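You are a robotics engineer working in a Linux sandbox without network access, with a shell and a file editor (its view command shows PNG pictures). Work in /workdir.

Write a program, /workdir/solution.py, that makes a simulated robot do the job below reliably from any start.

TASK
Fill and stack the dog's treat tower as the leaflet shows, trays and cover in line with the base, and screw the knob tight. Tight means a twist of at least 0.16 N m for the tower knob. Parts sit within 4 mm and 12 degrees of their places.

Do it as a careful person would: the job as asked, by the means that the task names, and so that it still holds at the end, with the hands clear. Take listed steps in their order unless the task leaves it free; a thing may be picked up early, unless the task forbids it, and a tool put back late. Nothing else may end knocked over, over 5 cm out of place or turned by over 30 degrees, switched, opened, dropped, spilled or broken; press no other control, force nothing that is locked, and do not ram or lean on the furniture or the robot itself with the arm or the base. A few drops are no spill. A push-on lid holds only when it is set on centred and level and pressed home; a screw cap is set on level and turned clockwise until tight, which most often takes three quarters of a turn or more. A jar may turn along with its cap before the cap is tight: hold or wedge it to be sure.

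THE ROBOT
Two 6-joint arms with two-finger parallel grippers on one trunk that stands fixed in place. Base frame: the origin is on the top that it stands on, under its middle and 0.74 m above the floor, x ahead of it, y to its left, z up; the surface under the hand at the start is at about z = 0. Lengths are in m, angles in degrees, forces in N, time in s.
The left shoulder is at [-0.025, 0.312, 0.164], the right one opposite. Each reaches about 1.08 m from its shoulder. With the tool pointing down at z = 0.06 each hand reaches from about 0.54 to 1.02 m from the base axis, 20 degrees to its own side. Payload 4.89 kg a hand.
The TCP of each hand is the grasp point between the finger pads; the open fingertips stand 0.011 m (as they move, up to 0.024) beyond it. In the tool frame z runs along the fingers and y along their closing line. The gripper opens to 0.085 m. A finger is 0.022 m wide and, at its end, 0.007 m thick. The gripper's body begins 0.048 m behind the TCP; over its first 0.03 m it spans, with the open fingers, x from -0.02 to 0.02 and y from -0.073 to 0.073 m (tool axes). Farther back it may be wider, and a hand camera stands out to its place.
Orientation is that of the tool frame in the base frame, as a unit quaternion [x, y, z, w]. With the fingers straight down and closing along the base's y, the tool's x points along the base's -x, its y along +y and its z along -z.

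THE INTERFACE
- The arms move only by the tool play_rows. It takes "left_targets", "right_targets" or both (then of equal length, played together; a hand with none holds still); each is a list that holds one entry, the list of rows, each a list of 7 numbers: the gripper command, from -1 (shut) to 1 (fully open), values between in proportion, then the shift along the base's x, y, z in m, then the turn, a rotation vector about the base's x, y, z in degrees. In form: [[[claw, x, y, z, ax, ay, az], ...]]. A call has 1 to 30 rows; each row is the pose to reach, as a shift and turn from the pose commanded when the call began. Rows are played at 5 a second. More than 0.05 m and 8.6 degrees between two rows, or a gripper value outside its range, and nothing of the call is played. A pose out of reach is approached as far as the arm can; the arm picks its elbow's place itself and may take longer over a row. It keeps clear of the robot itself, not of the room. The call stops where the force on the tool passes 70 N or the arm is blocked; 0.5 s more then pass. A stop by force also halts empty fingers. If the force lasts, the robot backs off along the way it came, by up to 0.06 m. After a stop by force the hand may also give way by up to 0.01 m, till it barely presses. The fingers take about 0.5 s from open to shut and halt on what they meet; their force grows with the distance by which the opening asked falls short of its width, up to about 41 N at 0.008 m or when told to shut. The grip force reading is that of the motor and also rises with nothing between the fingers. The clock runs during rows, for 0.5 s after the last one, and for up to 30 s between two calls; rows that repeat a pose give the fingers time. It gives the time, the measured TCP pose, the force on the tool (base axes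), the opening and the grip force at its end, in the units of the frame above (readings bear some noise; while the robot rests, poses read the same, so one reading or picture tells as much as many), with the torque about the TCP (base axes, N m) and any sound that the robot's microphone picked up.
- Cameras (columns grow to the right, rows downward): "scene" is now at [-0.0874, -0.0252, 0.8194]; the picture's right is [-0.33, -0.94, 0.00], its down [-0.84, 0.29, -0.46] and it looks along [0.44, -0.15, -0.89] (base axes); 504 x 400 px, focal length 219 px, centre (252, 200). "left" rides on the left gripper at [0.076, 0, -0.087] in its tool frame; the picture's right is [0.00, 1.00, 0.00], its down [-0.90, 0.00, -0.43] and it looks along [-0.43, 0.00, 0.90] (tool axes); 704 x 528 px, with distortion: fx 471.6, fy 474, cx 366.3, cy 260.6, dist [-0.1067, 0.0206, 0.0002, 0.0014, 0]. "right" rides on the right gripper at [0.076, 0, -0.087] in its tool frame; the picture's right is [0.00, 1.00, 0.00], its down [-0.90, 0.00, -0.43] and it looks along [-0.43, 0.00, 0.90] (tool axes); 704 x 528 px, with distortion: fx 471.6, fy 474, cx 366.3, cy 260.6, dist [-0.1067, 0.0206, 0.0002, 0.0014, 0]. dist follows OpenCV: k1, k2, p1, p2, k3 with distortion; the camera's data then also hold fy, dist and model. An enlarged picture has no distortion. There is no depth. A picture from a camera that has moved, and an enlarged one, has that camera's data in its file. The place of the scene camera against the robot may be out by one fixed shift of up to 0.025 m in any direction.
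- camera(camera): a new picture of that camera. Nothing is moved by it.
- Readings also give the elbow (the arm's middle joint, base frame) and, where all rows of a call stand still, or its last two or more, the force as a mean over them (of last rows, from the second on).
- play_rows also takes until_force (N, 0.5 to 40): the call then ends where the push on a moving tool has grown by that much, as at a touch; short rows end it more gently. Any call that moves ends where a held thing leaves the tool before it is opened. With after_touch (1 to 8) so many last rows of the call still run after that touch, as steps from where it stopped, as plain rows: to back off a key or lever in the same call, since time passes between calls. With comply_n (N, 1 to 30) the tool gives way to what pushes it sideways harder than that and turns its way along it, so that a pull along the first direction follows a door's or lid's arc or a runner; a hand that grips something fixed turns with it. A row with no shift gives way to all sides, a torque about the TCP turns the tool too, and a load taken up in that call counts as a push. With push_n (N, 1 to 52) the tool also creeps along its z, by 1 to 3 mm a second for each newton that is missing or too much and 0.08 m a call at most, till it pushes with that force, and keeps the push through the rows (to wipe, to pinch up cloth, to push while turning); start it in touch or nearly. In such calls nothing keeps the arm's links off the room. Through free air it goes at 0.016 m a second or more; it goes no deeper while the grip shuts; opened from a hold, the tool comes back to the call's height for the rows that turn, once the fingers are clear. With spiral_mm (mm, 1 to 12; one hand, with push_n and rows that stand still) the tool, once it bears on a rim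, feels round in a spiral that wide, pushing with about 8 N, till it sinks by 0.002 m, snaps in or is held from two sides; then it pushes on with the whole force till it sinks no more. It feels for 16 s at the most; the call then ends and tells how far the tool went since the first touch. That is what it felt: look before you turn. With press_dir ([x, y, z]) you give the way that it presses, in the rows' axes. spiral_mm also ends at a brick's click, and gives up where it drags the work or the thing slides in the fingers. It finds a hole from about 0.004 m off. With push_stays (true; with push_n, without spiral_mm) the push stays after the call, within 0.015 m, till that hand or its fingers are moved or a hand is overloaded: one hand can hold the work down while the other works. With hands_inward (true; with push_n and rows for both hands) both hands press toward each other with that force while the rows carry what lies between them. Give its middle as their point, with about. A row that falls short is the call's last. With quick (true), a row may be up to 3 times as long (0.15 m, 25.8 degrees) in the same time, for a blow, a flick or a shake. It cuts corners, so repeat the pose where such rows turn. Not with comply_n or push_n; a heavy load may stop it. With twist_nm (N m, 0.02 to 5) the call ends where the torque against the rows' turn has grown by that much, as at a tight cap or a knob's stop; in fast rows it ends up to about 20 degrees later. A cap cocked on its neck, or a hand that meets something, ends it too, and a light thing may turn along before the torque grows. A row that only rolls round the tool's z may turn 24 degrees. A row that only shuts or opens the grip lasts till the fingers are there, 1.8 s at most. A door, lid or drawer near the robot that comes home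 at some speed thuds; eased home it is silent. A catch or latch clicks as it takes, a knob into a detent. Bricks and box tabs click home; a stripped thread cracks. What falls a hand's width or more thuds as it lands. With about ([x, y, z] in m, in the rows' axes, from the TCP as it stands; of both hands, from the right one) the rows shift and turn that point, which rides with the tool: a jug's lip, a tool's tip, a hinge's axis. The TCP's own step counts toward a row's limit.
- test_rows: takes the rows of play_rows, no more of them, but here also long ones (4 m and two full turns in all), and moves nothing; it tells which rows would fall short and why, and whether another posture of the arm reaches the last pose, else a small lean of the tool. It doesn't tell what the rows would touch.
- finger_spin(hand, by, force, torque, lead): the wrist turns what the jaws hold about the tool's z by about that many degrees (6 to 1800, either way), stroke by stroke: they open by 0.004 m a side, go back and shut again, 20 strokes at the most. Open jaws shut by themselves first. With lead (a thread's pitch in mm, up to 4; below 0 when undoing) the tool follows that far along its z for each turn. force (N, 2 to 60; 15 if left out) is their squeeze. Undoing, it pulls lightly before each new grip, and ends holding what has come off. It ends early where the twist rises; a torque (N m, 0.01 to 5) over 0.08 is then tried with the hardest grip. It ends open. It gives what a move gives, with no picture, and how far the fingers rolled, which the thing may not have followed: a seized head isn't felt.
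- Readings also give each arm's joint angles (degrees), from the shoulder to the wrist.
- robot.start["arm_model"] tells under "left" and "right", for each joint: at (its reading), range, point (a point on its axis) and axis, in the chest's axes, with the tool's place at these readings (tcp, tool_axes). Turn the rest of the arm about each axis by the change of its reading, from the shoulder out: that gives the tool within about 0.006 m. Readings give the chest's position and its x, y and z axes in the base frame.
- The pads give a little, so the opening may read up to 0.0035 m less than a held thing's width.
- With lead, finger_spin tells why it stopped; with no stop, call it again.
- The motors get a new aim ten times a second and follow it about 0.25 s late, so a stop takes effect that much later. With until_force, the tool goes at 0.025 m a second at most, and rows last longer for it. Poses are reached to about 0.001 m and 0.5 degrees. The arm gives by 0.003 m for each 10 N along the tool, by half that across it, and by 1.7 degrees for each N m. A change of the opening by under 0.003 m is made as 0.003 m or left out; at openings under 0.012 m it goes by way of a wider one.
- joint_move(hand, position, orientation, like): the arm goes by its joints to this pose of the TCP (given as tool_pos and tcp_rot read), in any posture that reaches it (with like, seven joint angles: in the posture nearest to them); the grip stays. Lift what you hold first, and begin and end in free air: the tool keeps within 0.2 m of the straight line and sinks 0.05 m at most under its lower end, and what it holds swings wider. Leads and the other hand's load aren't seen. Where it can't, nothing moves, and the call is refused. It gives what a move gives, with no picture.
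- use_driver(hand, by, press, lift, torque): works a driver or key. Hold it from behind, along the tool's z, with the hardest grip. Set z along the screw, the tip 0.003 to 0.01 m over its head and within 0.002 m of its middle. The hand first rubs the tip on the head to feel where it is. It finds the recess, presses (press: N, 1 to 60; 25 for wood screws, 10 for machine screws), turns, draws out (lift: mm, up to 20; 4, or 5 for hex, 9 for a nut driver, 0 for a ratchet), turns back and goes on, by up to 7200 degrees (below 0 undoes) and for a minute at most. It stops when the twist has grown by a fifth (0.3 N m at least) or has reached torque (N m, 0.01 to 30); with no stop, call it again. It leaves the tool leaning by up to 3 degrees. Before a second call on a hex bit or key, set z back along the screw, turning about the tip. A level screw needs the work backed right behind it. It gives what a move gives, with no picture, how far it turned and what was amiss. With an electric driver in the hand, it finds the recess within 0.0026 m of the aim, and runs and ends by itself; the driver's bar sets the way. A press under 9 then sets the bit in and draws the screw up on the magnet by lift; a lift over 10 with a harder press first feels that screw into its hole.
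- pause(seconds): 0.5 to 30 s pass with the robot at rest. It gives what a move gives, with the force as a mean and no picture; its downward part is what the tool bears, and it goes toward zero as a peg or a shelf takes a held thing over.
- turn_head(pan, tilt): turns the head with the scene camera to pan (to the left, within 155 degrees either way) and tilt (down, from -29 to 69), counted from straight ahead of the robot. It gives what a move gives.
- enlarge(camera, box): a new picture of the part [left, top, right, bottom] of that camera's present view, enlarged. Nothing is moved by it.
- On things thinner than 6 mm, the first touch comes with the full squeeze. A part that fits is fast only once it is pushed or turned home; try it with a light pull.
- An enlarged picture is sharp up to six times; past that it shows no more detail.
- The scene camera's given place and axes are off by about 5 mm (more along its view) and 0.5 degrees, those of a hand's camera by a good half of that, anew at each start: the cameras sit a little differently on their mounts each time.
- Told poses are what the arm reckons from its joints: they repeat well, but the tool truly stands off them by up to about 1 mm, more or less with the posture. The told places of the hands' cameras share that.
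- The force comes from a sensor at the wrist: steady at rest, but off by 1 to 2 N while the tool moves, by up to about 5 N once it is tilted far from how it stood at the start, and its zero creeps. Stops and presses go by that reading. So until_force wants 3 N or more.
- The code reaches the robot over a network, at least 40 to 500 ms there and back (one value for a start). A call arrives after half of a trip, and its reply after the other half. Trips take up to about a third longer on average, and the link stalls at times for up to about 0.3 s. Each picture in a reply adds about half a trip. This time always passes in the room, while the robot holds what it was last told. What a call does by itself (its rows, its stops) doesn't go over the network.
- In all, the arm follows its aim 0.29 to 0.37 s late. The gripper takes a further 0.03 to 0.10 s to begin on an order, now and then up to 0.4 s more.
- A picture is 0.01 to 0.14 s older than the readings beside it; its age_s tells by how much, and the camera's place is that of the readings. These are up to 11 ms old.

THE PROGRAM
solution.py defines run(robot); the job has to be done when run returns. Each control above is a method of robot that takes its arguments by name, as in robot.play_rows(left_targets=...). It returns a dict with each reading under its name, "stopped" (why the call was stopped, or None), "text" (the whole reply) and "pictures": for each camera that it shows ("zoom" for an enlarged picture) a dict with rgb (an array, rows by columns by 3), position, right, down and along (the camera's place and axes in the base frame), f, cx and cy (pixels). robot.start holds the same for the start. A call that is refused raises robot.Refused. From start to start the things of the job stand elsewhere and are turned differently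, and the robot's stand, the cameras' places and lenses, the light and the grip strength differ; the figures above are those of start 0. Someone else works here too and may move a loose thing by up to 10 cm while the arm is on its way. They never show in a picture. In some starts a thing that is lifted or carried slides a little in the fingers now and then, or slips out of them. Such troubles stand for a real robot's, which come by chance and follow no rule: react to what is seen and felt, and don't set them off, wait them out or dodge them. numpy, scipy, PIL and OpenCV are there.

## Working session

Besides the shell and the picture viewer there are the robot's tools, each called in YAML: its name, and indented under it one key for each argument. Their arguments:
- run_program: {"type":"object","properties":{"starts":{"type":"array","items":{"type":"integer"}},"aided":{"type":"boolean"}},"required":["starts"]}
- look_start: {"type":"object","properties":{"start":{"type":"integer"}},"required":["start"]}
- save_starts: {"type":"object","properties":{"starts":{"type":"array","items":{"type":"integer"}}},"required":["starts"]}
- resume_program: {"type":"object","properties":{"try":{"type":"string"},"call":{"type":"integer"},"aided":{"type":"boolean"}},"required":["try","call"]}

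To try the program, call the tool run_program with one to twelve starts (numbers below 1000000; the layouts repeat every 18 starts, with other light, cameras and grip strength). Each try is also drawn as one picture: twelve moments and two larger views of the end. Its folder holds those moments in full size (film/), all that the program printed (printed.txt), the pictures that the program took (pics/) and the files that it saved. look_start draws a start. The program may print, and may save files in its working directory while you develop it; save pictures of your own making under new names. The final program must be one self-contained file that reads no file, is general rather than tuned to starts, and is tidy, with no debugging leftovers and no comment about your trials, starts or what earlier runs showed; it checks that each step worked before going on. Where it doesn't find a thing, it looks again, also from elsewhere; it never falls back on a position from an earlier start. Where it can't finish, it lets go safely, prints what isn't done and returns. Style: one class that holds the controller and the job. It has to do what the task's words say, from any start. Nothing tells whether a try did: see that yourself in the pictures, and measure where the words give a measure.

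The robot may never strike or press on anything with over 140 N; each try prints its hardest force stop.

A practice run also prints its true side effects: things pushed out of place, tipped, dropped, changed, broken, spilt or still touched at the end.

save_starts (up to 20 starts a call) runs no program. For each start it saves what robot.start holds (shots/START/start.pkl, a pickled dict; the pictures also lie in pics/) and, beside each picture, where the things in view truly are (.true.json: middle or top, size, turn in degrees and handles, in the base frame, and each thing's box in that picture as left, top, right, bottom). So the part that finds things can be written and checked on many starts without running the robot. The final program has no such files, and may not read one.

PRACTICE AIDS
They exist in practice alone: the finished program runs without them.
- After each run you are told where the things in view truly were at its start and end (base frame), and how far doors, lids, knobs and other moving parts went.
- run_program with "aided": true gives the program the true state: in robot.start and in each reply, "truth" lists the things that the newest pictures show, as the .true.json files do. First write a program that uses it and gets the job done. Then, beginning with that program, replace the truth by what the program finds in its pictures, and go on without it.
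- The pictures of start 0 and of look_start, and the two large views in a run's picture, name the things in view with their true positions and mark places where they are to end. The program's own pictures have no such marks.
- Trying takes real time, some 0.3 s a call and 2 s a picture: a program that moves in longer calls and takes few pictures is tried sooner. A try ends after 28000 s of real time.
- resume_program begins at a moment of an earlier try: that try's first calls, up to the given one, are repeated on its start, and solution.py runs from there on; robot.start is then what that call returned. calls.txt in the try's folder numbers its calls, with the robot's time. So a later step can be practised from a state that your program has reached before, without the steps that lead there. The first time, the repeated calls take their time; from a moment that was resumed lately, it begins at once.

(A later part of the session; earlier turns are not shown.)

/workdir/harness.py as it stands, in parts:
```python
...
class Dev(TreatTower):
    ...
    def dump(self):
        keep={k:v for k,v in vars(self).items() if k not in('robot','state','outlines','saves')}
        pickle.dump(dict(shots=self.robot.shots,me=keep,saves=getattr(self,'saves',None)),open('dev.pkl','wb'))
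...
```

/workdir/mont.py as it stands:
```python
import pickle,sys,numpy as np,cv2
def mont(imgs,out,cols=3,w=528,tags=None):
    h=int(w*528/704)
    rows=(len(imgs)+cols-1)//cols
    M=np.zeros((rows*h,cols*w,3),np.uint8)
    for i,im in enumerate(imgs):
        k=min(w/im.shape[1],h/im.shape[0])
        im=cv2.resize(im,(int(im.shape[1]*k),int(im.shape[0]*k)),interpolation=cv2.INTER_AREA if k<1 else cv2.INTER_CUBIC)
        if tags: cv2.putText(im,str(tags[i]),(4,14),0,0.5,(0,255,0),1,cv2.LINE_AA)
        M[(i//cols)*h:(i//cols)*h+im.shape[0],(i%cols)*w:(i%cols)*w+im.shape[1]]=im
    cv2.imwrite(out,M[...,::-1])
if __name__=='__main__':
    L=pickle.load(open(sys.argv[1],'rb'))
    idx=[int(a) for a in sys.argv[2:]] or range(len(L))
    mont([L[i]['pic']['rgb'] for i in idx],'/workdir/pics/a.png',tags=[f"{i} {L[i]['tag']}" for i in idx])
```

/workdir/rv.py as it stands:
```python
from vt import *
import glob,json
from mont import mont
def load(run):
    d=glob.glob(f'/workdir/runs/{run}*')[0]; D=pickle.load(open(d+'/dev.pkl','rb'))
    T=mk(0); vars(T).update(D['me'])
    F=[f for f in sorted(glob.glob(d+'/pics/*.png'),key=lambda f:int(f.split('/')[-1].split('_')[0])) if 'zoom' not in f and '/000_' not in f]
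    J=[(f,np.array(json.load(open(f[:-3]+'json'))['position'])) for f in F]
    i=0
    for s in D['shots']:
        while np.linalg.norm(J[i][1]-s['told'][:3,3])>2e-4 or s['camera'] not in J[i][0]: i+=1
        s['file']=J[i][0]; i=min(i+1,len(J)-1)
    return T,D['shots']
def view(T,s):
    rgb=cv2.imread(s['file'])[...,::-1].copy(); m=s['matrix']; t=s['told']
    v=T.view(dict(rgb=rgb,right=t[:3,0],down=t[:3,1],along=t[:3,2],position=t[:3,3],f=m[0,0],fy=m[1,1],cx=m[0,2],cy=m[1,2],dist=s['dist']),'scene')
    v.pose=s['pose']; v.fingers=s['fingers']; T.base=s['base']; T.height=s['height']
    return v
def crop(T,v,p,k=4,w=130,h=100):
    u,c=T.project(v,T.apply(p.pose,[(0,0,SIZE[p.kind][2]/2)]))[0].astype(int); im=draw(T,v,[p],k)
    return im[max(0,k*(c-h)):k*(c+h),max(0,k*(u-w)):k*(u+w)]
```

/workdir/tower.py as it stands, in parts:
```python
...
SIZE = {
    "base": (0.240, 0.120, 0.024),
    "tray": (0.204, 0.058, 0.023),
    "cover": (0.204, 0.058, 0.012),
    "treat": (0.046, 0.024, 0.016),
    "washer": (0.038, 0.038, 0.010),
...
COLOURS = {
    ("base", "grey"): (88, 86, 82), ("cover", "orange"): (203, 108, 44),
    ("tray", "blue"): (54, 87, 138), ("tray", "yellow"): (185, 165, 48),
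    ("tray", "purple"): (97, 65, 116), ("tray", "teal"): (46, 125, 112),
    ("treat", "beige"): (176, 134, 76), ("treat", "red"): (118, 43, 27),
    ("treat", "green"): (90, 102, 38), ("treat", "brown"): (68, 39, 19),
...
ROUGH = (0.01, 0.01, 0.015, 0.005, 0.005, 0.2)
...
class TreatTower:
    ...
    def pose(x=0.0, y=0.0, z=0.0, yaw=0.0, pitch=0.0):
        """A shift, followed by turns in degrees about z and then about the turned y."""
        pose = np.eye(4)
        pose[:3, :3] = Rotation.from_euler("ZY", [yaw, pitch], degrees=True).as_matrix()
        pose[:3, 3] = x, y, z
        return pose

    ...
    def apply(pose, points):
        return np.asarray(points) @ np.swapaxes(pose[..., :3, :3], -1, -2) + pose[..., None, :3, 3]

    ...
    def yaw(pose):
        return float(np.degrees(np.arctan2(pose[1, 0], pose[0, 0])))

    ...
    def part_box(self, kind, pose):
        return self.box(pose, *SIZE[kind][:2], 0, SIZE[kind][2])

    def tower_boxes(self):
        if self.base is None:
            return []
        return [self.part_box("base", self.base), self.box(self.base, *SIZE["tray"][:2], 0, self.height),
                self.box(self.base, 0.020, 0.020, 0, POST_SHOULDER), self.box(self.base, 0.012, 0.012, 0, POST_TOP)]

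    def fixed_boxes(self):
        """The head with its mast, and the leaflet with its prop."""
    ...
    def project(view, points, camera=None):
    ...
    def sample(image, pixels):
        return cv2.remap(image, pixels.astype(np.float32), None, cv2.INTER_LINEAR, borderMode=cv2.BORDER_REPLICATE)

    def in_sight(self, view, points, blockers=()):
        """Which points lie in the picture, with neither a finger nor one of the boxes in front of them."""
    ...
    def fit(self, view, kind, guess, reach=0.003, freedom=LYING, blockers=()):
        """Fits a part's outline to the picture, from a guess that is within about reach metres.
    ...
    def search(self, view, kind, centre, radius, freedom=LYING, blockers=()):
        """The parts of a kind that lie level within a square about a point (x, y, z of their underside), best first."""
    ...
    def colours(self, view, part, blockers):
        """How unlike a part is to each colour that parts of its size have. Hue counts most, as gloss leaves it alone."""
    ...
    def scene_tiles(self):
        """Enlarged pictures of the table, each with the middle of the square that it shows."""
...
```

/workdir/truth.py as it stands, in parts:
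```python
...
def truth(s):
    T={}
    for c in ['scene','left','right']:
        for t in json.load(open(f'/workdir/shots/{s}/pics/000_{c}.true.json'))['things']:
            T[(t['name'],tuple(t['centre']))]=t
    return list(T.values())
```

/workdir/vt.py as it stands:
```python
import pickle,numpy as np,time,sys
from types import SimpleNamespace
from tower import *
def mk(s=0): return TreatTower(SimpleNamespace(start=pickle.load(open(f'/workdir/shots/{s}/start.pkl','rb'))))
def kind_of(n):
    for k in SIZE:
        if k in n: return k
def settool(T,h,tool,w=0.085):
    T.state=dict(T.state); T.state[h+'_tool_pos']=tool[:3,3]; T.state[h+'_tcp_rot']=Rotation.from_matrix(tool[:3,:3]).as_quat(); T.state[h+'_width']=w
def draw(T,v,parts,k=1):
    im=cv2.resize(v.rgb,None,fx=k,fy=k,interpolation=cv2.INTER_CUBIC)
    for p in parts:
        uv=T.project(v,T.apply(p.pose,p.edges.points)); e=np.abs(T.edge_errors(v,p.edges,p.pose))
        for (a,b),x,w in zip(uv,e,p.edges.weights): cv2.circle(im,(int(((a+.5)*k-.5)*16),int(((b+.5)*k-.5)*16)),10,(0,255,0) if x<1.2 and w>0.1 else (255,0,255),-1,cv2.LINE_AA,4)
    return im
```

```bash
cd /workdir; cat > s2.py <<'EOF'
# offline replay of the first scene survey of a run
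import sys,glob,json
from vt import *
from truth import truth
def pic(f):
    j=json.load(open(f[:-3]+'json')); j['rgb']=cv2.imread(f)[...,::-1].copy(); return j
def tiles_of(run,first=1):
    d=glob.glob(f'/workdir/runs/{run}')[0]; s=int(d.split('start')[1])
    T=mk(s%18)
    F=sorted(glob.glob(d+'/pics/*_scene.png'),key=lambda f:int(f.split('/')[-1].split('_')[0]))[first]; n=int(F.split('/')[-1].split('_')[0])
    class R:
        k=n
        def camera(s,camera): return dict(pictures=dict(scene=pic(F)))
        def enlarge(s,camera,box):
            s.k+=1; return dict(pictures=dict(zoom=pic(d+'/pics/%03d_zoom.png'%s.k)))
    T.robot=R(); return T,T.scene_tiles(),s
if __name__=='__main__':
  for run in sys.argv[1:]:
    T,tiles,s=tiles_of(run); tr=truth(s%18)
    b=[t for t in (tr.values() if isinstance(tr,dict) else tr) if 'base' in t['name']][0]; print(run,b['centre'],b['yaw'])
    for i,(v,c) in enumerate(tiles):
        if np.abs(c[:2]-b['centre'][:2]).max()<0.17:
            bl=T.fixed_boxes()
            ps=T.search(v,'base',c,0.15,ROUGH,bl)
            print(' tile',i,c,[(np.round(p.pose[:3,3],3),round(T.yaw(p.pose)),round(p.score,2),round(p.share,2),T.colours(v,p,bl)) for p in ps])
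            f=T.fit(v,'base',T.pose(*b['centre'][:2],0,b['yaw']),0.02,ROUGH,bl); print('   fit',f and (f.pose[:3,3],f.score,f.share,T.colours(v,f,bl)))
            cv2.imwrite(f'pics/b_{s}_{i}.png',draw(T,v,[f] if f else [])[...,::-1])
EOF
cat truth.py; python s2.py 021_start1 021_start2 021_start4 021_start3
```

```text
import json,pickle
def truth(s):
    T={}
    for c in ['scene','left','right']:
        for t in json.load(open(f'/workdir/shots/{s}/pics/000_{c}.true.json'))['things']:
            T[(t['name'],tuple(t['centre']))]=t
    return list(T.values())Traceback (most recent call last):
  File "/workdir/s2.py", line 19, in <module>
    T,tiles,s=tiles_of(run); tr=truth(s%18)
              ~~~~~~~~^^^^^
  File "/workdir/s2.py", line 16, in tiles_of
    T.robot=R(); return T,T.scene_tiles(),s
                          ~~~~~~~~~~~~~^^
  File "/workdir/tower.py", line 673, in scene_tiles
    picture = self.robot.enlarge(camera="scene", box=box.ravel().tolist())["pictures"]["zoom"]
              ~~~~~~~~~~~~~~~~~~^^^^^^^^^^^^^^^^^^^^^^^^^^^^^^^^^^^^^^^^^^
  File "/workdir/s2.py", line 15, in enlarge
    s.k+=1; return dict(pictures=dict(zoom=pic(d+'/pics/%03d_zoom.png'%s.k)))
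                                           ~~~^^^^^^^^^^^^^^^^^^^^^^^^^^^^^
  File "/workdir/s2.py", line 6, in pic
    j=json.load(open(f[:-3]+'json')); j['rgb']=cv2.imread(f)[...,::-1].copy(); return j
                ~~~~^^^^^^^^^^^^^^^
FileNotFoundError: [Errno 2] No such file or directory: '/workdir/runs/021_start1/pics/025_zoom.json'
```

```bash
cd /workdir; sed -i "s|s.k+=1; return dict(pictures=dict(zoom=pic(d+'/pics/%03d_zoom.png'%s.k)))|s.k+=1; return dict(pictures=dict(zoom=pic(Z[s.k-n-1])))|; s|    class R:|    Z=[f for f in sorted(glob.glob(d+'/pics/*_zoom.png'),key=lambda f:int(f.split('/')[-1].split('_')[0])) if int(f.split('/')[-1].split('_')[0])>n]\n    class R:|" s2.py; python s2.py 021_start1 021_start2 021_start4 021_start3
```

```text
021_start1 [0.261, -0.03, 0.077] -85.0
 tile 2 [ 1.00000000e-01 -2.55351296e-14  0.00000000e+00] [(array([ 0.241, -0.031,  0.013]), 95, np.float64(0.49), np.float64(0.55), {('base', 'grey'): np.float64(0.48067911593853224)})]
   fit (array([ 0.25111172, -0.02958729,  0.015894  ]), np.float64(1.0), np.float64(0.5330578512396694), {('base', 'grey'): np.float64(0.5461055258683609)})
 tile 7 [ 3.60000000e-01 -2.55351296e-14  0.00000000e+00] [(array([ 0.251, -0.03 ,  0.016]), 95, np.float64(0.75), np.float64(1.0), {('base', 'grey'): np.float64(0.5339662036506134)})]
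   fit (array([ 0.25128161, -0.02987114,  0.01637762]), np.float64(0.6802156599580499), np.float64(1.0), {('base', 'grey'): np.float64(0.5227620884376761)})
021_start2 [0.322, -0.061, 0.077] -92.0
 tile 7 [ 0.36   -0.0425  0.    ] [(array([ 0.318, -0.059,  0.019]), 88, np.float64(0.7), np.float64(1.0), {('base', 'grey'): np.float64(0.5766428503601496)})]
   fit (array([ 0.31771925, -0.05869742,  0.01959926]), np.float64(0.7083784414664084), np.float64(1.0), {('base', 'grey'): np.float64(0.5766428503601496)})
021_start4 [0.34, 0.05, 0.077] -98.0
 tile 7 [0.36   0.0475 0.    ] [(array([0.345, 0.045, 0.009]), 83, np.float64(0.82), np.float64(1.0), {('base', 'grey'): np.float64(0.4906977406835828)})]
   fit (array([0.34484115, 0.04475346, 0.00913648]), np.float64(0.8157301728278861), np.float64(1.0), {('base', 'grey'): np.float64(0.4906977406835828)})
021_start3 [0.184, -0.122, 0.077] 171.0
 tile 2 [ 0.1   -0.155  0.   ] [(array([ 0.197, -0.121,  0.007]), 171, np.float64(0.99), np.float64(0.89), {('base', 'grey'): np.float64(0.20974174263203665)})]
   fit (array([ 0.19083229, -0.11965507,  0.00846982]), np.float64(0.392296219514139), np.float64(0.8925619834710744), {('base', 'grey'): np.float64(0.3004084613655844)})
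```

```bash
cd /workdir; python -c "
import cv2
from mont import mont
F=['pics/b_1_7.png','pics/b_2_7.png','pics/b_4_7.png','pics/b_3_2.png']
mont([cv2.imread(f)[...,::-1].copy() for f in F],'pics/a.png',2,700,F)"
```

```text
(no output)
```

View /workdir/pics/a.png

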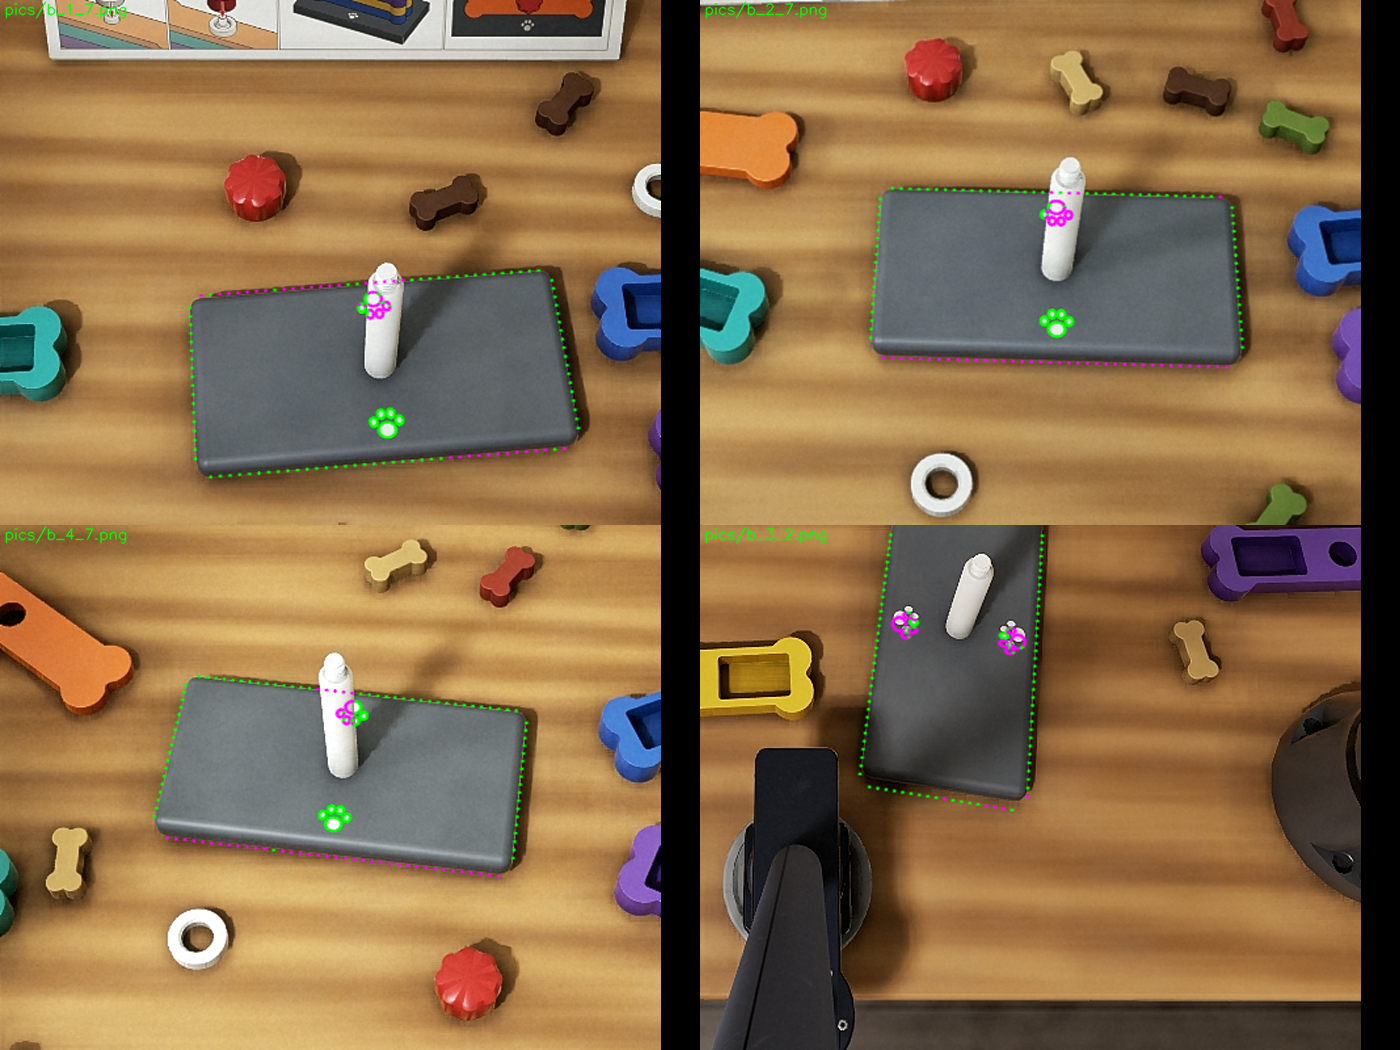

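```bash
cd /workdir; cat > col1.py <<'EOF'
# collects the colours that parts show, by truth, over all runs
import sys,glob,json,pickle
from rv import *
from s2 import tiles_of,pic
from truth import truth
out=[]
def name_of(t):
    k=kind_of(t['name'])
    for (kk,c) in COLOURS:
        if kk==k and (c in t['name'] or k in('base','washer','knob','cover')): return kk,c
def samp(T,v,kind,pose,bl):
    spots = {"base": ((0.02, 0.05), (0.06, 0.05), (0.1, 0.05)), "treat": ((0.015, 0.005), (0.005, 0.002)),
                 "washer": ((0.011, 0.011),), "knob": ((0.007, 0.007),)}.get(kind, ((0.093, 0.012), (0.02, 0.014)))
    points = T.apply(pose, [(i * x, j * y, SIZE[kind][2]) for x, y in spots for i in (-1, 1) for j in (-1, 1)])
    seen = T.in_sight(v, points, bl)
    if not seen.any(): return None
    pixels = T.project(v, points[seen])[:, None] + list(product((-1, 0, 1), repeat=2))
    return np.median(T.sample(v.rgb, pixels), (0, 1))
for d in sorted(glob.glob('runs/02[01]*'))+glob.glob('runs/017*'):
    run=d.split('/')[1]; s=int(run.split('start')[1])
    T,tiles,_=tiles_of(run); tr=truth(s%18)
    for v,c in tiles:
        for t in tr:
            nm=name_of(t)
            if nm and np.abs(c[:2]-t['centre'][:2]).max()<0.15:
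                ps=T.search(v,nm[0],np.array([*t['centre'][:2],0]),0.03,ROUGH,T.fixed_boxes())
                if ps:
                    p=max(ps,key=lambda p:p.score); rgb=samp(T,v,nm[0],p.pose,T.fixed_boxes())
                    if rgb is not None: out.append((s,'scene',nm,rgb,np.median(v.rgb.reshape(-1,3),0)))
    T,S=load(run)
    for sh in S:
        if sh['camera']=='scene' or not sh['truth'] or sh['base'] is None: continue
        v=view(T,sh)
        for t in sh['truth']:
            nm=name_of(t)
            if not nm or (nm[0]!='base' and t['foot_top_z'][0]>0.003): continue
            P=T.pose(*t['centre'][:2],0,t['yaw'])
            if np.linalg.norm(P[:3,3]-v.pose[:3,3])>0.4: continue
            bl=T.tower_boxes()[1:]
            if sh['held']: bl=bl+[T.part_box(sh['held']['kind'],sh['tool']@sh['held']['pose'])]
            f=T.fit(v,nm[0],P,0.004,LYING,bl)
            if f and f.score>0.55 and f.share>0.4:
                rgb=samp(T,v,nm[0],f.pose,bl)
                if rgb is not None: out.append((s,sh['camera'],nm,rgb,np.median(v.rgb.reshape(-1,3),0)))
    print(run,len(out),flush=True)
pickle.dump(out,open('colours.pkl','wb'))
EOF
time python col1.py
```

```text
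020_start0 263
020_start11 457
020_start5 783
020_start9 976
021_start1 1222
021_start10 1474
021_start12 1667
021_start2 1690
021_start3 1882
021_start4 1904
021_start6 2142
021_start8 2419
017_start7 2721
real	1m46.374s
user	1m44.533s
sys	0m1.050s
```

```bash
cd /workdir; cat > col2.py <<'EOF'
import pickle,numpy as np
from tower import COLOURS,SIZE
np.set_printoptions(precision=2,suppress=True,linewidth=200)
O=pickle.load(open('colours.pkl','rb'))
def traits(rgb):
    red, green, blue = rgb
    tint = np.array([red - green, (red + green - 2 * blue) / np.sqrt(3)])
    strength = np.linalg.norm(tint) + 0.12 * max(rgb)
    return np.array([*tint / (strength + 0.1 * max(rgb)), 0.2 * np.log(strength + 4), 0.2 * np.log(max(rgb) + 8)])
for nm in COLOURS:
    names=[n for n in COLOURS if SIZE[n[0]][0]==SIZE[nm[0]][0]]
    for cam in ('scene','hand'):
        R=np.array([o[3] for o in O if o[2]==nm and (o[1]=='scene')==(cam=='scene')],float)
        D=np.array([[np.linalg.norm(traits(r)-traits(COLOURS[n])) for n in names] for r in R])
        own=D[:,names.index(nm)]
        print(nm,cam,len(R),'med',np.median(R,0),'own p50/p95/max',np.percentile(own,[50,95,100]),'wrong',int((D.argmin(1)!=names.index(nm)).sum()), 'worst rgb',R[own.argmax()])
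EOF
python col2.py
```

```text
('base', 'grey') scene 16 med [93.75 92.75 85.25] own p50/p95/max [0.16 0.54 0.58] wrong 0 worst rgb [ 95. 103. 107.]
('base', 'grey') hand 510 med [83.5  80.75 75.  ] own p50/p95/max [0.17 0.37 0.43] wrong 0 worst rgb [30.5 26.  19. ]
('cover', 'orange') scene 19 med [207. 113.  44.] own p50/p95/max [0.06 0.1  0.1 ] wrong 0 worst rgb [176. 109.  41.]
('cover', 'orange') hand 53 med [209.  109.5  39. ] own p50/p95/max [0.06 0.1  0.11] wrong 0 worst rgb [241. 151.  55.]
('tray', 'blue') scene 13 med [ 53.  92. 152.] own p50/p95/max [0.06 0.11 0.12] wrong 0 worst rgb [ 67. 121. 204.]
('tray', 'blue') hand 39 med [ 69.5 111.5 173.5] own p50/p95/max [0.08 0.39 0.42] wrong 0 worst rgb [176.  183.5 199. ]
('tray', 'yellow') scene 15 med [218.  187.5  48. ] own p50/p95/max [0.06 0.13 0.14] wrong 0 worst rgb [180. 133.  28.]
('tray', 'yellow') hand 73 med [214.  184.5  55. ] own p50/p95/max [0.08 0.24 0.36] wrong 1 worst rgb [255.  251.  210.5]
('tray', 'purple') scene 15 med [104.   66.  128.5] own p50/p95/max [0.15 0.22 0.23] wrong 0 worst rgb [106.  74. 159.]
('tray', 'purple') hand 65 med [111.   71.  142.5] own p50/p95/max [0.1  0.22 0.33] wrong 0 worst rgb [196. 182. 209.]
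('tray', 'teal') scene 13 med [ 50.  158.5 143.5] own p50/p95/max [0.1  0.14 0.15] wrong 0 worst rgb [ 56.  178.5 173. ]
('tray', 'teal') hand 67 med [ 51. 161. 140.] own p50/p95/max [0.11 0.15 0.17] wrong 0 worst rgb [ 49. 137. 104.]
('treat', 'beige') scene 32 med [181.75 142.25  76.  ] own p50/p95/max [0.06 0.13 0.13] wrong 0 worst rgb [218. 190. 116.]
('treat', 'beige') hand 131 med [183. 145.  80.] own p50/p95/max [0.06 0.11 0.15] wrong 0 worst rgb [255. 222. 131.]
('treat', 'red') scene 34 med [130.  47.  28.] own p50/p95/max [0.03 0.1  0.1 ] wrong 0 worst rgb [175.  72.  50.]
('treat', 'red') hand 188 med [143.25  54.    34.  ] own p50/p95/max [0.06 0.12 0.15] wrong 0 worst rgb [63.  16.   6.5]
('treat', 'green') scene 33 med [ 94. 110.  38.] own p50/p95/max [0.05 0.11 0.12] wrong 0 worst rgb [ 91.  112.5  47. ]
('treat', 'green') hand 226 med [105.  118.5  45. ] own p50/p95/max [0.07 0.15 0.25] wrong 0 worst rgb [37.  38.5  7. ]
('treat', 'brown') scene 40 med [76.5  45.75 23.5 ] own p50/p95/max [0.04 0.1  0.11] wrong 0 worst rgb [104.  59.  30.]
('treat', 'brown') hand 410 med [82.25 48.   26.5 ] own p50/p95/max [0.07 0.14 0.22] wrong 1 worst rgb [170.5 123.   92. ]
('washer', 'white') scene 16 med [215.   209.   198.25] own p50/p95/max [0.2  0.42 0.43] wrong 0 worst rgb [231. 235. 232.]
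('washer', 'white') hand 242 med [220.75 212.25 200.25] own p50/p95/max [0.12 0.26 0.36] wrong 0 worst rgb [234. 236. 231.]
('knob', 'red') scene 17 med [174.   44.5  30.5] own p50/p95/max [0.04 0.06 0.08] wrong 0 worst rgb [211.   63.   52.5]
('knob', 'red') hand 454 med [180.25  48.    35.75] own p50/p95/max [0.05 0.09 0.29] wrong 0 worst rgb [189. 146. 140.]
```

```bash
cd /workdir; awk '$1>=190 && $1<=245' runs/021_start3/log.txt | grep -v loose | cut -c1-200; echo; awk '$1>=350 && $1<=460' runs/021_start3/log.txt | grep -v loose| cut -c1-200
```

```text
191 369s c60 placed treat [-1.7 -0.4 -0. ] -0.47 | err [ 0.6  0.7 -0. ] -0.4
191 369s c60 SNAP purple tray
191 369s c60 plan purple tray ('left', -0.054, -8.0, 0.02, 0.016)
195 382s c61 seen [-0.5 -1.3  0. ] -0.07 | err [ 0.5 -0.4 -0.5] -0.3
197 384s c61 seen [0.1 0.5 0. ] -0.03 | err [ 1.  -0.6 -0.4] -0.4
198 388s c61 lower  [-0.1 -0.3  0.3] [-0.3, 0.0, 0.7]
199 388s c61 seen [-0.1 -0.3  0. ] 0.10 | err [ 0.7 -0.5 -0.4] -0.3
200 389s c61 grip 45.20 23.40
202 391s c61 hold 0.89 1 3.90 [-0.5  0.5  0.2] [-0.1 -0.2 -0.3] | err [1.1 0.3 0.2] 0.2
205 399s c61 base [-0.4  1.7 -0. ] -0.17 | err [ 1.2 -1.2 -0.5] -0.1
208 403s c62 hold 0.89 1 1.40 [ 0.  -0.3 -0.1] [ 0.1 -0.3 -0.3] | err [1.  0.2 0.1] -0.2
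209 406s c62 lower stopped in row 11  [-0.   0.2 66.1] [-1.0, -0.3, -0.8]
209 406s c62 TROUBLE the purple tray didn't seat on the stack 45.20 [ 130.4 -114.2  161.6]
214 425s c62 lower  [-0.2  0.2  2.4] [-0.3, 0.2, 4.4]
236 475s c93 plan purple tray ('left', 0.054, 0.0, 0.02, 0.016)
239 483s c94 seen [0.7 1.8 0. ] -0.15 | err [ 0.1  0.2 -0.5] 0.4
241 485s c94 seen [-0.5 -0.7  0. ] 0.10 | err [ 0.8 -0.3 -0.5] 0.4
242 488s c94 lower  [-0.6  0.1 -0.9] [-0.2, 0.1, 0.8]
243 488s c94 seen [0.1 0.5 0. ] 0.03 | err [ 0.3 -0.2 -0.4] 0.5
244 490s c94 grip 45.20 23.80

351 683s c106 hold 0.86 1 4.50 [ 1.9  0.6 -0.4] [-0.  -0.5 -1. ] | err [ 1.3  0.8 -0.1] -0.3
351 683s c106 placed tray [-0.9 -0.3  0. ] 1.12 | err [ 1.   0.4 -0.5] 0.1
353 687s c106 lower  [0.4 0.5 0.5] [-0.2, -0.6, 1.0]
356 690s c106 placed treat [-2.5 -0.1  0. ] 1.01 | err [1.3 1.1 0. ] -0.0
356 690s c106 SNAP orange cover
356 690s c107 plan orange cover ('right', -0.054, 0.0, 0.02, 0.016)
358 696s c107 seen [ 1.  -1.7 -0. ] -0.43 | err [ 1.9  1.  -0. ] 0.0
360 699s c107 seen [0.4 0.6 0. ] 0.08 | err [1.4 1.5 0. ] 0.1
361 701s c107 lower  [-0.  -0.  -0.1] [-0.2, -0.5, 0.7]
362 701s c107 seen [-0.1  0.  -0. ] 0.08 | err [1.4 1.4 0. ] 0.2
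363 703s c107 grip 45.20 23.80
365 705s c108 hold 0.81 1 3.00 [ 0.7 -0.6 -1.1] [-0.1 -0.8 -0.2] | err [ 1.9  1.7 -1. ] -0.1
367 710s c108 base [-0.9 -0.9  0. ] 0.47 | err [ 2.1  1.  -0.5] 0.5
370 714s c108 hold 0.73 1 5.10 [-0.5 -0.9 -0.2] [-0.  -1.1 -0.8] | err [-0.8  1.6 -0.8] -0.4
371 718s c108 lower stopped in row 12  [-0.5 -0.3 14.5] [-0.7, -0.2, -0.3]
371 718s c108 TROUBLE the orange cover didn't seat on the stack 45.20 [ 239.  -129.3  152.2]
376 737s c108 lower stopped in row 21  [-0.2 -0.2  6.9] [-0.1, 0.0, 0.9]
398 783s c138 plan orange cover ('left', -0.054, 0.0, 0.02, 0.016)
402 798s c138 seen [-1.  -0.9  0. ] -0.20 | err [ 0.8 -0.8  0. ] -0.2
404 800s c138 seen [ 0.4  0.1 -0. ] 0.00 | err [ 0.7 -0.4 -0. ] -0.2
405 803s c138 lower  [ 0.1 -0.4 -0.1] [-0.4, -0.3, 0.3]
406 803s c138 seen [ 0.1 -0.  -0. ] 0.03 | err [ 0.8 -0.3 -0. ] -0.2
407 805s c138 grip 45.20 23.40
409 807s c138 hold 0.80 1 2.40 [ 0.4 -0.   0.7] [-0.  -1.3  0.4] | err [ 0.7 -0.4  0.2] -0.1
411 813s c139 base [ 0.1  2.2 -0. ] -0.15 | err [ 1.7 -1.1 -0.5] 0.3
414 817s c139 hold 0.75 1 4.50 [-0.8  0.2  2.5] [-0.  -1.8  0.5] | err [-1.9  0.2  1.8] -0.1
415 820s c139 lower stopped in row 10  [-0.5  0.1 20.6] [-0.6, -0.1, -0.4]
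415 820s c139 TROUBLE the orange cover didn't seat on the stack 45.20 [ 131.8 -114.8  158.3]
420 840s c139 lower stopped in row 24  [ 0.1 -0.8  2.7] [-0.7, 0.3, 0.9]
442 891s c170 plan orange cover ('left', 0.054, 0.0, 0.02, 0.016)
444 896s c171 seen [ 0.4  1.2 -0. ] -0.25 | err [ 1.4 -0.7 -0. ] 0.2
446 898s c171 seen [-0.1  0.3 -0. ] -0.03 | err [ 1.8 -0.6 -0. ] 0.2
447 901s c171 lower  [ 0.5  0.2 -0.3] [-0.8, -0.4, 0.4]
448 901s c171 seen [ 0.  -0.1 -0. ] 0.03 | err [ 1.6 -0.6 -0. ] 0.2
449 903s c171 grip 45.20 23.80
451 904s c171 hold 0.98 1 3.20 [ 0.2  0.4 -0.2] [-0.   0.   0.7] | err [ 1.6 -0.8 -0.1] -0.4
453 910s c172 base [0.2 0.1 0. ] 0.11 | err [ 1.5 -1.2 -0.5] 0.4
456 914s c172 hold 0.99 1 2.60 [ 0.5 -0.6 -0.4] [ 0.  -0.1  0.4] | err [ 0.9 -0.8 -0.8] 0.1
457 919s c172 lower stopped in row 18  [-0.2  0.4  2.2] [-1.2, 0.5, 1.0]
460 922s c172 placed cover [-0.1  0.  -0. ] 0.34 | err [ 0.5 -0.2 -0. ] -0.2
460 922s c172 SNAP white washer
460 922s c173 plan white washer ('left', 0.0, 0.0, 0.02, 0.011)
```

```bash
cd /workdir; awk '$1>=310 && $1<=420' runs/021_start8/log.txt | grep -v loose | cut -c1-200; grep calib runs/021_start{3,8}/log.txt
```

```text
311 632s c76 lower  [-0.   0.1 -0.1] [0.4, -0.1, -0.1]
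314 636s c76 placed treat [-0.6 -0.6  0. ] -1.13 | err [ 0.8 -0.3  0. ] 0.2
314 636s c76 SNAP orange cover
314 636s c77 plan orange cover ('left', -0.054, 0.0, 0.02, 0.016)
316 642s c77 seen [ 1.3 -0.4  0. ] 0.05 | err [1.1 0.4 0. ] -0.1
318 645s c77 seen [ 0.7  0.2 -0. ] 0.09 | err [ 1.6  0.9 -0. ] -0.0
319 648s c77 lower  [ 0.   0.2 -0.4] [-0.3, 0.4, 0.1]
320 648s c77 seen [-0.1  0.4 -0. ] -0.03 | err [ 1.3  1.2 -0. ] -0.0
321 650s c77 grip 45.20 30.80
323 652s c78 hold 0.85 1 1.20 [ 0.3 -0.4  0.2] [-0.  -0.7 -0.2] | err [ 1.5  1.  -0.3] -0.2
326 661s c78 base [-1. -0.  0.] -1.02 | err [ 1.6 -0.5 -0.5] -0.7
329 665s c78 hold 0.86 1 4.60 [-0.4 -0.4 -0.6] [ 0.  -1.1 -0.1] | err [ 0.4  1.  -0.1] 0.1
330 669s c78 lower stopped in row 11  [-1.   1.4 18.6] [-3.0, 4.0, -2.1]
330 669s c78 TROUBLE the orange cover didn't seat on the stack 45.20 [ 316.7 -173.9  156.3]
335 689s c78 lower stopped in row 24  [-0.1 -0.2  2.1] [0.2, -0.3, 0.1]
357 740s c105 plan orange cover ('left', -0.054, 0.0, 0.02, 0.016)
359 745s c106 seen [-1.9  0.6  0. ] 0.00 | err [1.4 0.2 0. ] -0.4
361 748s c106 seen [ 0.1  0.  -0. ] -0.05 | err [1.3 0.1 0. ] -0.4
362 751s c106 lower  [ 0.1  0.1 -0. ] [-0.1, 0.6, 0.2]
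363 751s c106 seen [ 0.6 -0.1 -0. ] 0.03 | err [ 0.8 -0.2 -0. ] -0.4
364 754s c106 grip 45.20 31.00
366 756s c106 hold 0.86 1 2.40 [0.8 0.3 0.8] [ 0.  -1.7  0. ] | err [0.8 0.8 0.1] -0.5
368 762s c106 base [0.9 0.1 0. ] 0.54 | err [ 1.4  0.5 -0.5] -0.2
371 766s c107 hold 0.74 1 6.40 [-0.4  1.1  2.7] [-0.  -1.9 -0.1] | err [0.3 2.7 1.7] -0.1
373 768s c107 hold 0.69 1 0.30 [-0.   0.1 -0.1] [ 0.  -0.   0.1] | err [0.5 2.7 2.2] -0.1
374 771s c107 lower stopped in row 10  [ 0.3  0.4 22.8] [-0.3, 1.1, 0.2]
374 771s c107 TROUBLE the orange cover didn't seat on the stack 45.20 [308.1 -67.6 159.6]
379 792s c107 lower stopped in row 24  [-0.6 -0.1  3. ] [0.1, 0.2, 1.0]
401 846s c138 plan orange cover ('right', -0.054, 0.0, 0.02, 0.016)
405 862s c138 seen [-0.   1.7  0. ] 0.14 | err [-1.5  1.5  0. ] -0.2
407 864s c139 seen [ 0.6  0.1 -0. ] 0.00 | err [-1.   1.9 -0. ] -0.2
408 867s c139 lower  [-0.6 -0.2  0.3] [0.1, -0.4, 0.3]
409 867s c139 seen [-0.2 -0.3 -0. ] -0.03 | err [-1.   1.6 -0.1] -0.2
410 870s c139 grip 45.20 30.60
412 872s c139 hold 0.83 1 2.20 [ 1.   0.3 -1.5] [-0.1 -0.2 -0.1] | err [-0.3  1.6 -1.2] -0.0
414 877s c139 base [ 0.3  1.1 -0. ] 0.83 | err [ 0.3  0.7 -0.5] 0.7
417 882s c139 hold 0.84 1 2.10 [ 0.7  0.3 -0.2] [ 0.  -1.4 -0.2] | err [-1.1  0.6  0.9] 0.4
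418 887s c139 lower stopped in row 18  [ 0.1 -0.2  3.2] [0.2, -0.4, 0.6]
runs/021_start3/log.txt:34 58s c17 calib left 6 [-0.8 -2.2 -0.8] [ 0.2  0.  -0.1] 0.40
runs/021_start3/log.txt:49 92s c19 calib right 6 [-1.1 -1.   5.2] [-0.2 -0.2 -0. ] 0.65
runs/021_start8/log.txt:38 73s c18 calib left 8 [-2.5  1.   2.7] [-0.  -0.1  0.2] 0.43
runs/021_start8/log.txt:57 119s c21 calib right 8 [-0.3  0.4 -6.5] [ 0.4 -0.   0.3] 0.47
```

```bash
cd /workdir; cat exp1.py; grep -n "SNAP" runs/021_start8/log.txt | cut -c1-60 | tr '\n' ';'; echo; sed -n 325,335p runs/021_start8/calls.txt | cut -c1-400
```

```text
import sys; sys.path.insert(0,'/workdir')
import harness
from harness import *
def resumed(T):
    R=T.robot; h=T.hand
    def rep(tag):
        s=T.state
        T.note(tag,np.array(s[h+'_tool_pos'])*1e3,s[h+'_contact_force'],s[h+'_ft_torque'],s[h+'_width'],'|',s['stopped'],'|',[(k,s[k]) for k in s if k in('fingers rolled','strokes') or 'sound' in k])
    def tru():
        T.look(h); T.note('   ',[(t['name'][-6:],t['centre'],t['yaw'],t['tilt']) for t in R.truth if any(k in t['name'] for k in('knob','base','cover','washer'))])
    T.held.pose=T.held.taken
    place=T.base@T.steps()[-1].place
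    T.slide(h,T.raised(place,0.025)@np.linalg.inv(T.held.pose))
    T.lower(h,T.raised(place,0.004)@np.linalg.inv(T.held.pose),4,0.014); rep('touch'); tru()
    for i in range(4):
        T.state=R.finger_spin(hand=h,by=1800,force=20,torque=0.07,lead=2); rep('spin'); tru()
        if T.state['stopped']: break
    T.grip(h,0.0); rep('grip'); tru()
    P=T.tool(h)
    for a in list(range(3,49,3)):
        Q=P@T.pose(yaw=a)
        T.play(h,[Q]*3); s=T.state
        T.note('a',a,'%.1f'%T.yaw(np.linalg.inv(P)@T.tool(h)),str(s[h+'_ft_torque']),s[h+'_contact_force'],s['stopped'],[k for k in s if 'sound' in k])
        if a%6==0: tru()
    T.grip(h,0.06); rep('open'); tru()
harness.Dev.resumed=resumed
22:74 126s c51 SNAP blue tray;35:95 206s c54 SNAP beige treat;48:114 236s c56 SNAP beige treat;61:135 279s c57 SNAP yellow tray;73:155 322s c59 SNAP red treat;86:175 360s c62 SNAP red treat;99:194 394s c63 SNAP purple tray;111:215 448s c66 SNAP green treat;124:234 483s c68 SNAP green treat;137:254 521s c70 SNAP teal tray;149:272 556s c72 SNAP brown treat;162:292 593s c74 SNAP brown treat;175:314 636s c76 SNAP orange cover;220:421 890s c140 SNAP white washer;232:439 922s c142 SNAP red knob;
325 661.0 s play_rows
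326 661.2 s camera
327 664.0 s play_rows
328 665.4 s play_rows
329 665.6 s camera
330 668.8 s play_rows
331 669.0 s camera
332 671.1 s play_rows
333 676.9 s play_rows
334 683.7 s play_rows
335 689.2 s play_rows
```

```bash
cd /workdir; awk '$1>=205 && $1<=310' runs/021_start6/log.txt | grep -v loose | cut -c1-200; echo; head -12 runs/021_start6/log.txt | cut -c1-200; echo; tail -12 runs/021_start12/log.txt | cut -c1-200
```

```text
205 447s c88 hold 0.81 1 2.50 [ 0.5 -0.7 -0.7] [0.  0.6 0.2] | err [ 0.6 -1.2 -0.6] 0.1
207 452s c88 base [-0.1  0.2  0. ] 0.07 | err [-0.8 -0.5 -0.5] -0.4
210 457s c88 hold 0.73 1 5.10 [ 4.8 -1.  -6.5] [ 0.  -1.  -1.6] | err [ 4.8  0.8 -5.9] 0.2
210 457s c88 placed tray [-0.8 -0.1  0. ] -0.56 | err [-0.6 -0.8 -0.5] 0.0
212 462s c88 lower  [-0.3  0.4 -0.5] [0.0, -0.4, 1.0]
215 466s c88 placed treat [-1.7 -0.2 -0. ] -3.56 | err [-0.5 -0.6 -0. ] 0.0
215 466s c88 SNAP red treat
215 466s c89 plan red treat ('right', 0.014, 16.0, 0.02, 0.016)
217 473s c89 seen [-2.2 -2.2 -0. ] 0.04 | err [ 0.1 -1.3 -0. ] -0.5
219 476s c89 seen [ 0.2  0.2 -0. ] -0.08 | err [ 0.1 -1.1 -0. ] -0.5
220 479s c89 lower  [-0.2 -0.1 -0.4] [-0.2, 0.0, 0.9]
221 479s c89 seen [-0.1  0.1 -0. ] 0.06 | err [-0.1 -1.1 -0. ] -0.5
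222 482s c89 grip 22.90 38.90
224 484s c89 hold 0.92 1 2.20 [ 0.2 -0.2 -0.3] [-0.  -3.  -0.7] | err [-0.1 -0.6 -0.2] -0.1
225 489s c89 TROUBLE the right hand didn't get there (stopped in row 18 (right hand): the held thing left the tool; the commanded pose is now the measured one) 0.00 [ 394.7 -244.7  145.9]
247 544s c120 placed tray [-0.5  0.3  0.1] -0.65 | err [-0.4 -0.3 -0.4] -0.1
249 547s c120 plan red treat ('right', -0.014, 8.0, 0.02, 0.016)
252 557s c120 seen [0.8 1.7 0. ] -0.06 | err [ 0.5 -0.5  0. ] 0.3
254 560s c121 seen [-0.  -0.1  0. ] -0.40 | err [ 0.5 -0.4  0. ] -0.1
255 564s c121 lower  [-0.5 -0.   0.4] [0.2, -0.5, 0.5]
256 564s c121 seen [ 0.2 -0.1  0. ] 0.33 | err [ 0.2 -0.4  0. ] 0.3
257 566s c121 grip 22.90 40.00
259 568s c121 hold 0.83 1 1.80 [ 0.2  0.4 -0.4] [-0.  -1.2 -0.7] | err [-0.1 -0.6  0.4] -0.9
260 574s c121 TROUBLE the right hand didn't get there (stopped in row 21 (right hand): the held thing left the tool; the commanded pose is now the measured one) 0.00 [ 330.5 -108.   145.4]
283 630s c151 placed tray [-0.6  0.1  0.1] -0.64 | err [-0.5 -0.5 -0.4] -0.1
285 633s c151 plan red treat ('right', -0.014, 0.0, 0.02, 0.016)
287 637s c152 seen [-0.9  0.2 -0. ] -0.78 | err [-0.2 -0.4 -0. ] -0.3
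289 640s c152 seen [ 0.4  0.1 -0. ] 0.12 | err [-0.5 -0.  -0. ] -0.2
290 643s c152 lower  [0.4 0.  0.1] [-0.6, -0.1, 1.1]
291 643s c152 seen [ 0.1  0.1 -0. ] -0.14 | err [-0.6  0.  -0. ] -0.3
292 646s c152 grip 22.90 39.70
294 648s c152 hold 0.82 1 3.20 [0.5 0.8 0.2] [-0.  -0.7  0.3] | err [-0.5 -0.2 -0.2] 0.2
296 655s c152 base [ 0.3  0.2 -0. ] -0.06 | err [-0.6 -0.3 -0.5] -0.5
299 660s c152 hold 0.82 1 5.10 [1.2 0.8 0.8] [-0.  -1.1 -0.4] | err [-0.4 -0.5  0.7] -0.8
299 660s c153 placed tray [-0.6  0.   0.1] -0.58 | err [-0.1 -0.3 -0.4] -0.1
301 665s c153 lower  [-0.  -0.5 -0. ] [-0.3, -0.4, 0.8]
304 669s c153 placed treat [-1.8 -1.5 -0. ] -2.04 | err [-1.1 -0.5 -0. ] -0.5
304 669s c153 SNAP purple tray
304 669s c153 plan purple tray ('right', -0.054, -8.0, 0.02, 0.016)
307 682s c153 seen [1.1 0.5 0. ] -0.10 | err [-0.2 -0.2 -0.5] 0.4
309 685s c154 seen [ 0.  -0.4  0. ] -0.01 | err [-0.5 -0.2 -0.5] 0.4
310 688s c154 lower  [-0.2  0.2  0. ] [-0.3, -0.4, 1.3]

26 56s c16 TROUBLE the base is not where it was seen 85.30 [247.4 103.3 117.7]
50 100s c30 TROUBLE the base is not where it was seen 85.30 [247.6 102.3 118.4]
82 162s c47 calib left 6 [-2.4 -1.6 -4.7] [ 0.  -0.4 -0.1] 0.43
99 206s c49 calib right 7 [-3.   2.6 -2. ] [-0.  -0.   0.2] 0.41
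99 206s c49 scene [  2.8   7.8 -17.8]
116 213s c79   loose tray yellow 0.99 1.00 True | err [ 0.1  0.7 -0.5] -0.1
116 213s c79   loose tray blue 0.99 1.00 True | err [-0.6  0.8 -0.5] -0.2
116 213s c79   loose cover orange 0.98 1.00 True | err [-0.7  0.9  0. ] -0.1
116 213s c79   loose tray teal 0.98 1.00 True | err [ 0.2  1.  -0.5] -0.3
116 213s c79   loose tray purple 0.97 1.00 True | err [-0.5  1.  -0.5] 0.5
116 213s c79   loose treat beige 0.94 1.00 True | err [-0.5  2.5 -0. ] 0.1
116 213s c79   loose treat beige 0.93 1.00 True | err [ 0.  -0.3 -0. ] -0.3

376 743s c109 grip 41.50 44.10
378 745s c109 hold 0.69 1 2.80 [-0.1  0.7  0.5] [-0.  -1.   0.1] | err [-1.  -0.6  0.4] 0.2
380 750s c109 base [ 0.2  0.4 -0. ] -0.12 | err [-1.5  1.2 -0.5] 0.3
383 753s c109 hold 0.76 1 2.80 [-0.2  0.6  0.4] [-0.  -0.9 -0.6] | err [-1.1 -0.5  0.4] -0.1
384 756s c109 lower stopped in row 11  [ 1.1 -0.8  5.1] [2.9, -2.2, -3.4]
385 788s c109 spin None 540.00 [245.9 156.5 177.9]
388 792s c110 placed knob [ 1.1 -0.2 10.6] -45.46 | err [-0.6  1.9  0.6] -0.1
390 796s c110 lower  [ 0.1 -0.1 -0.4] [0.1, 0.1, 0.2]
391 860s c110 spin None 950.00 [245.4 156.9 175.6]
392 943s c110 spin the twist at the wrist rose to the torque asked for 766.00 [244.9 157.  172.6]
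393 956s c110 spin the twist at the wrist rose to the torque asked for 0.00 [244.7 157.7 173.1]
396 959s c110 placed knob [-1.   0.6  2.6] -23.79 | err [-1.6 -1.2  1.6] -0.4
```

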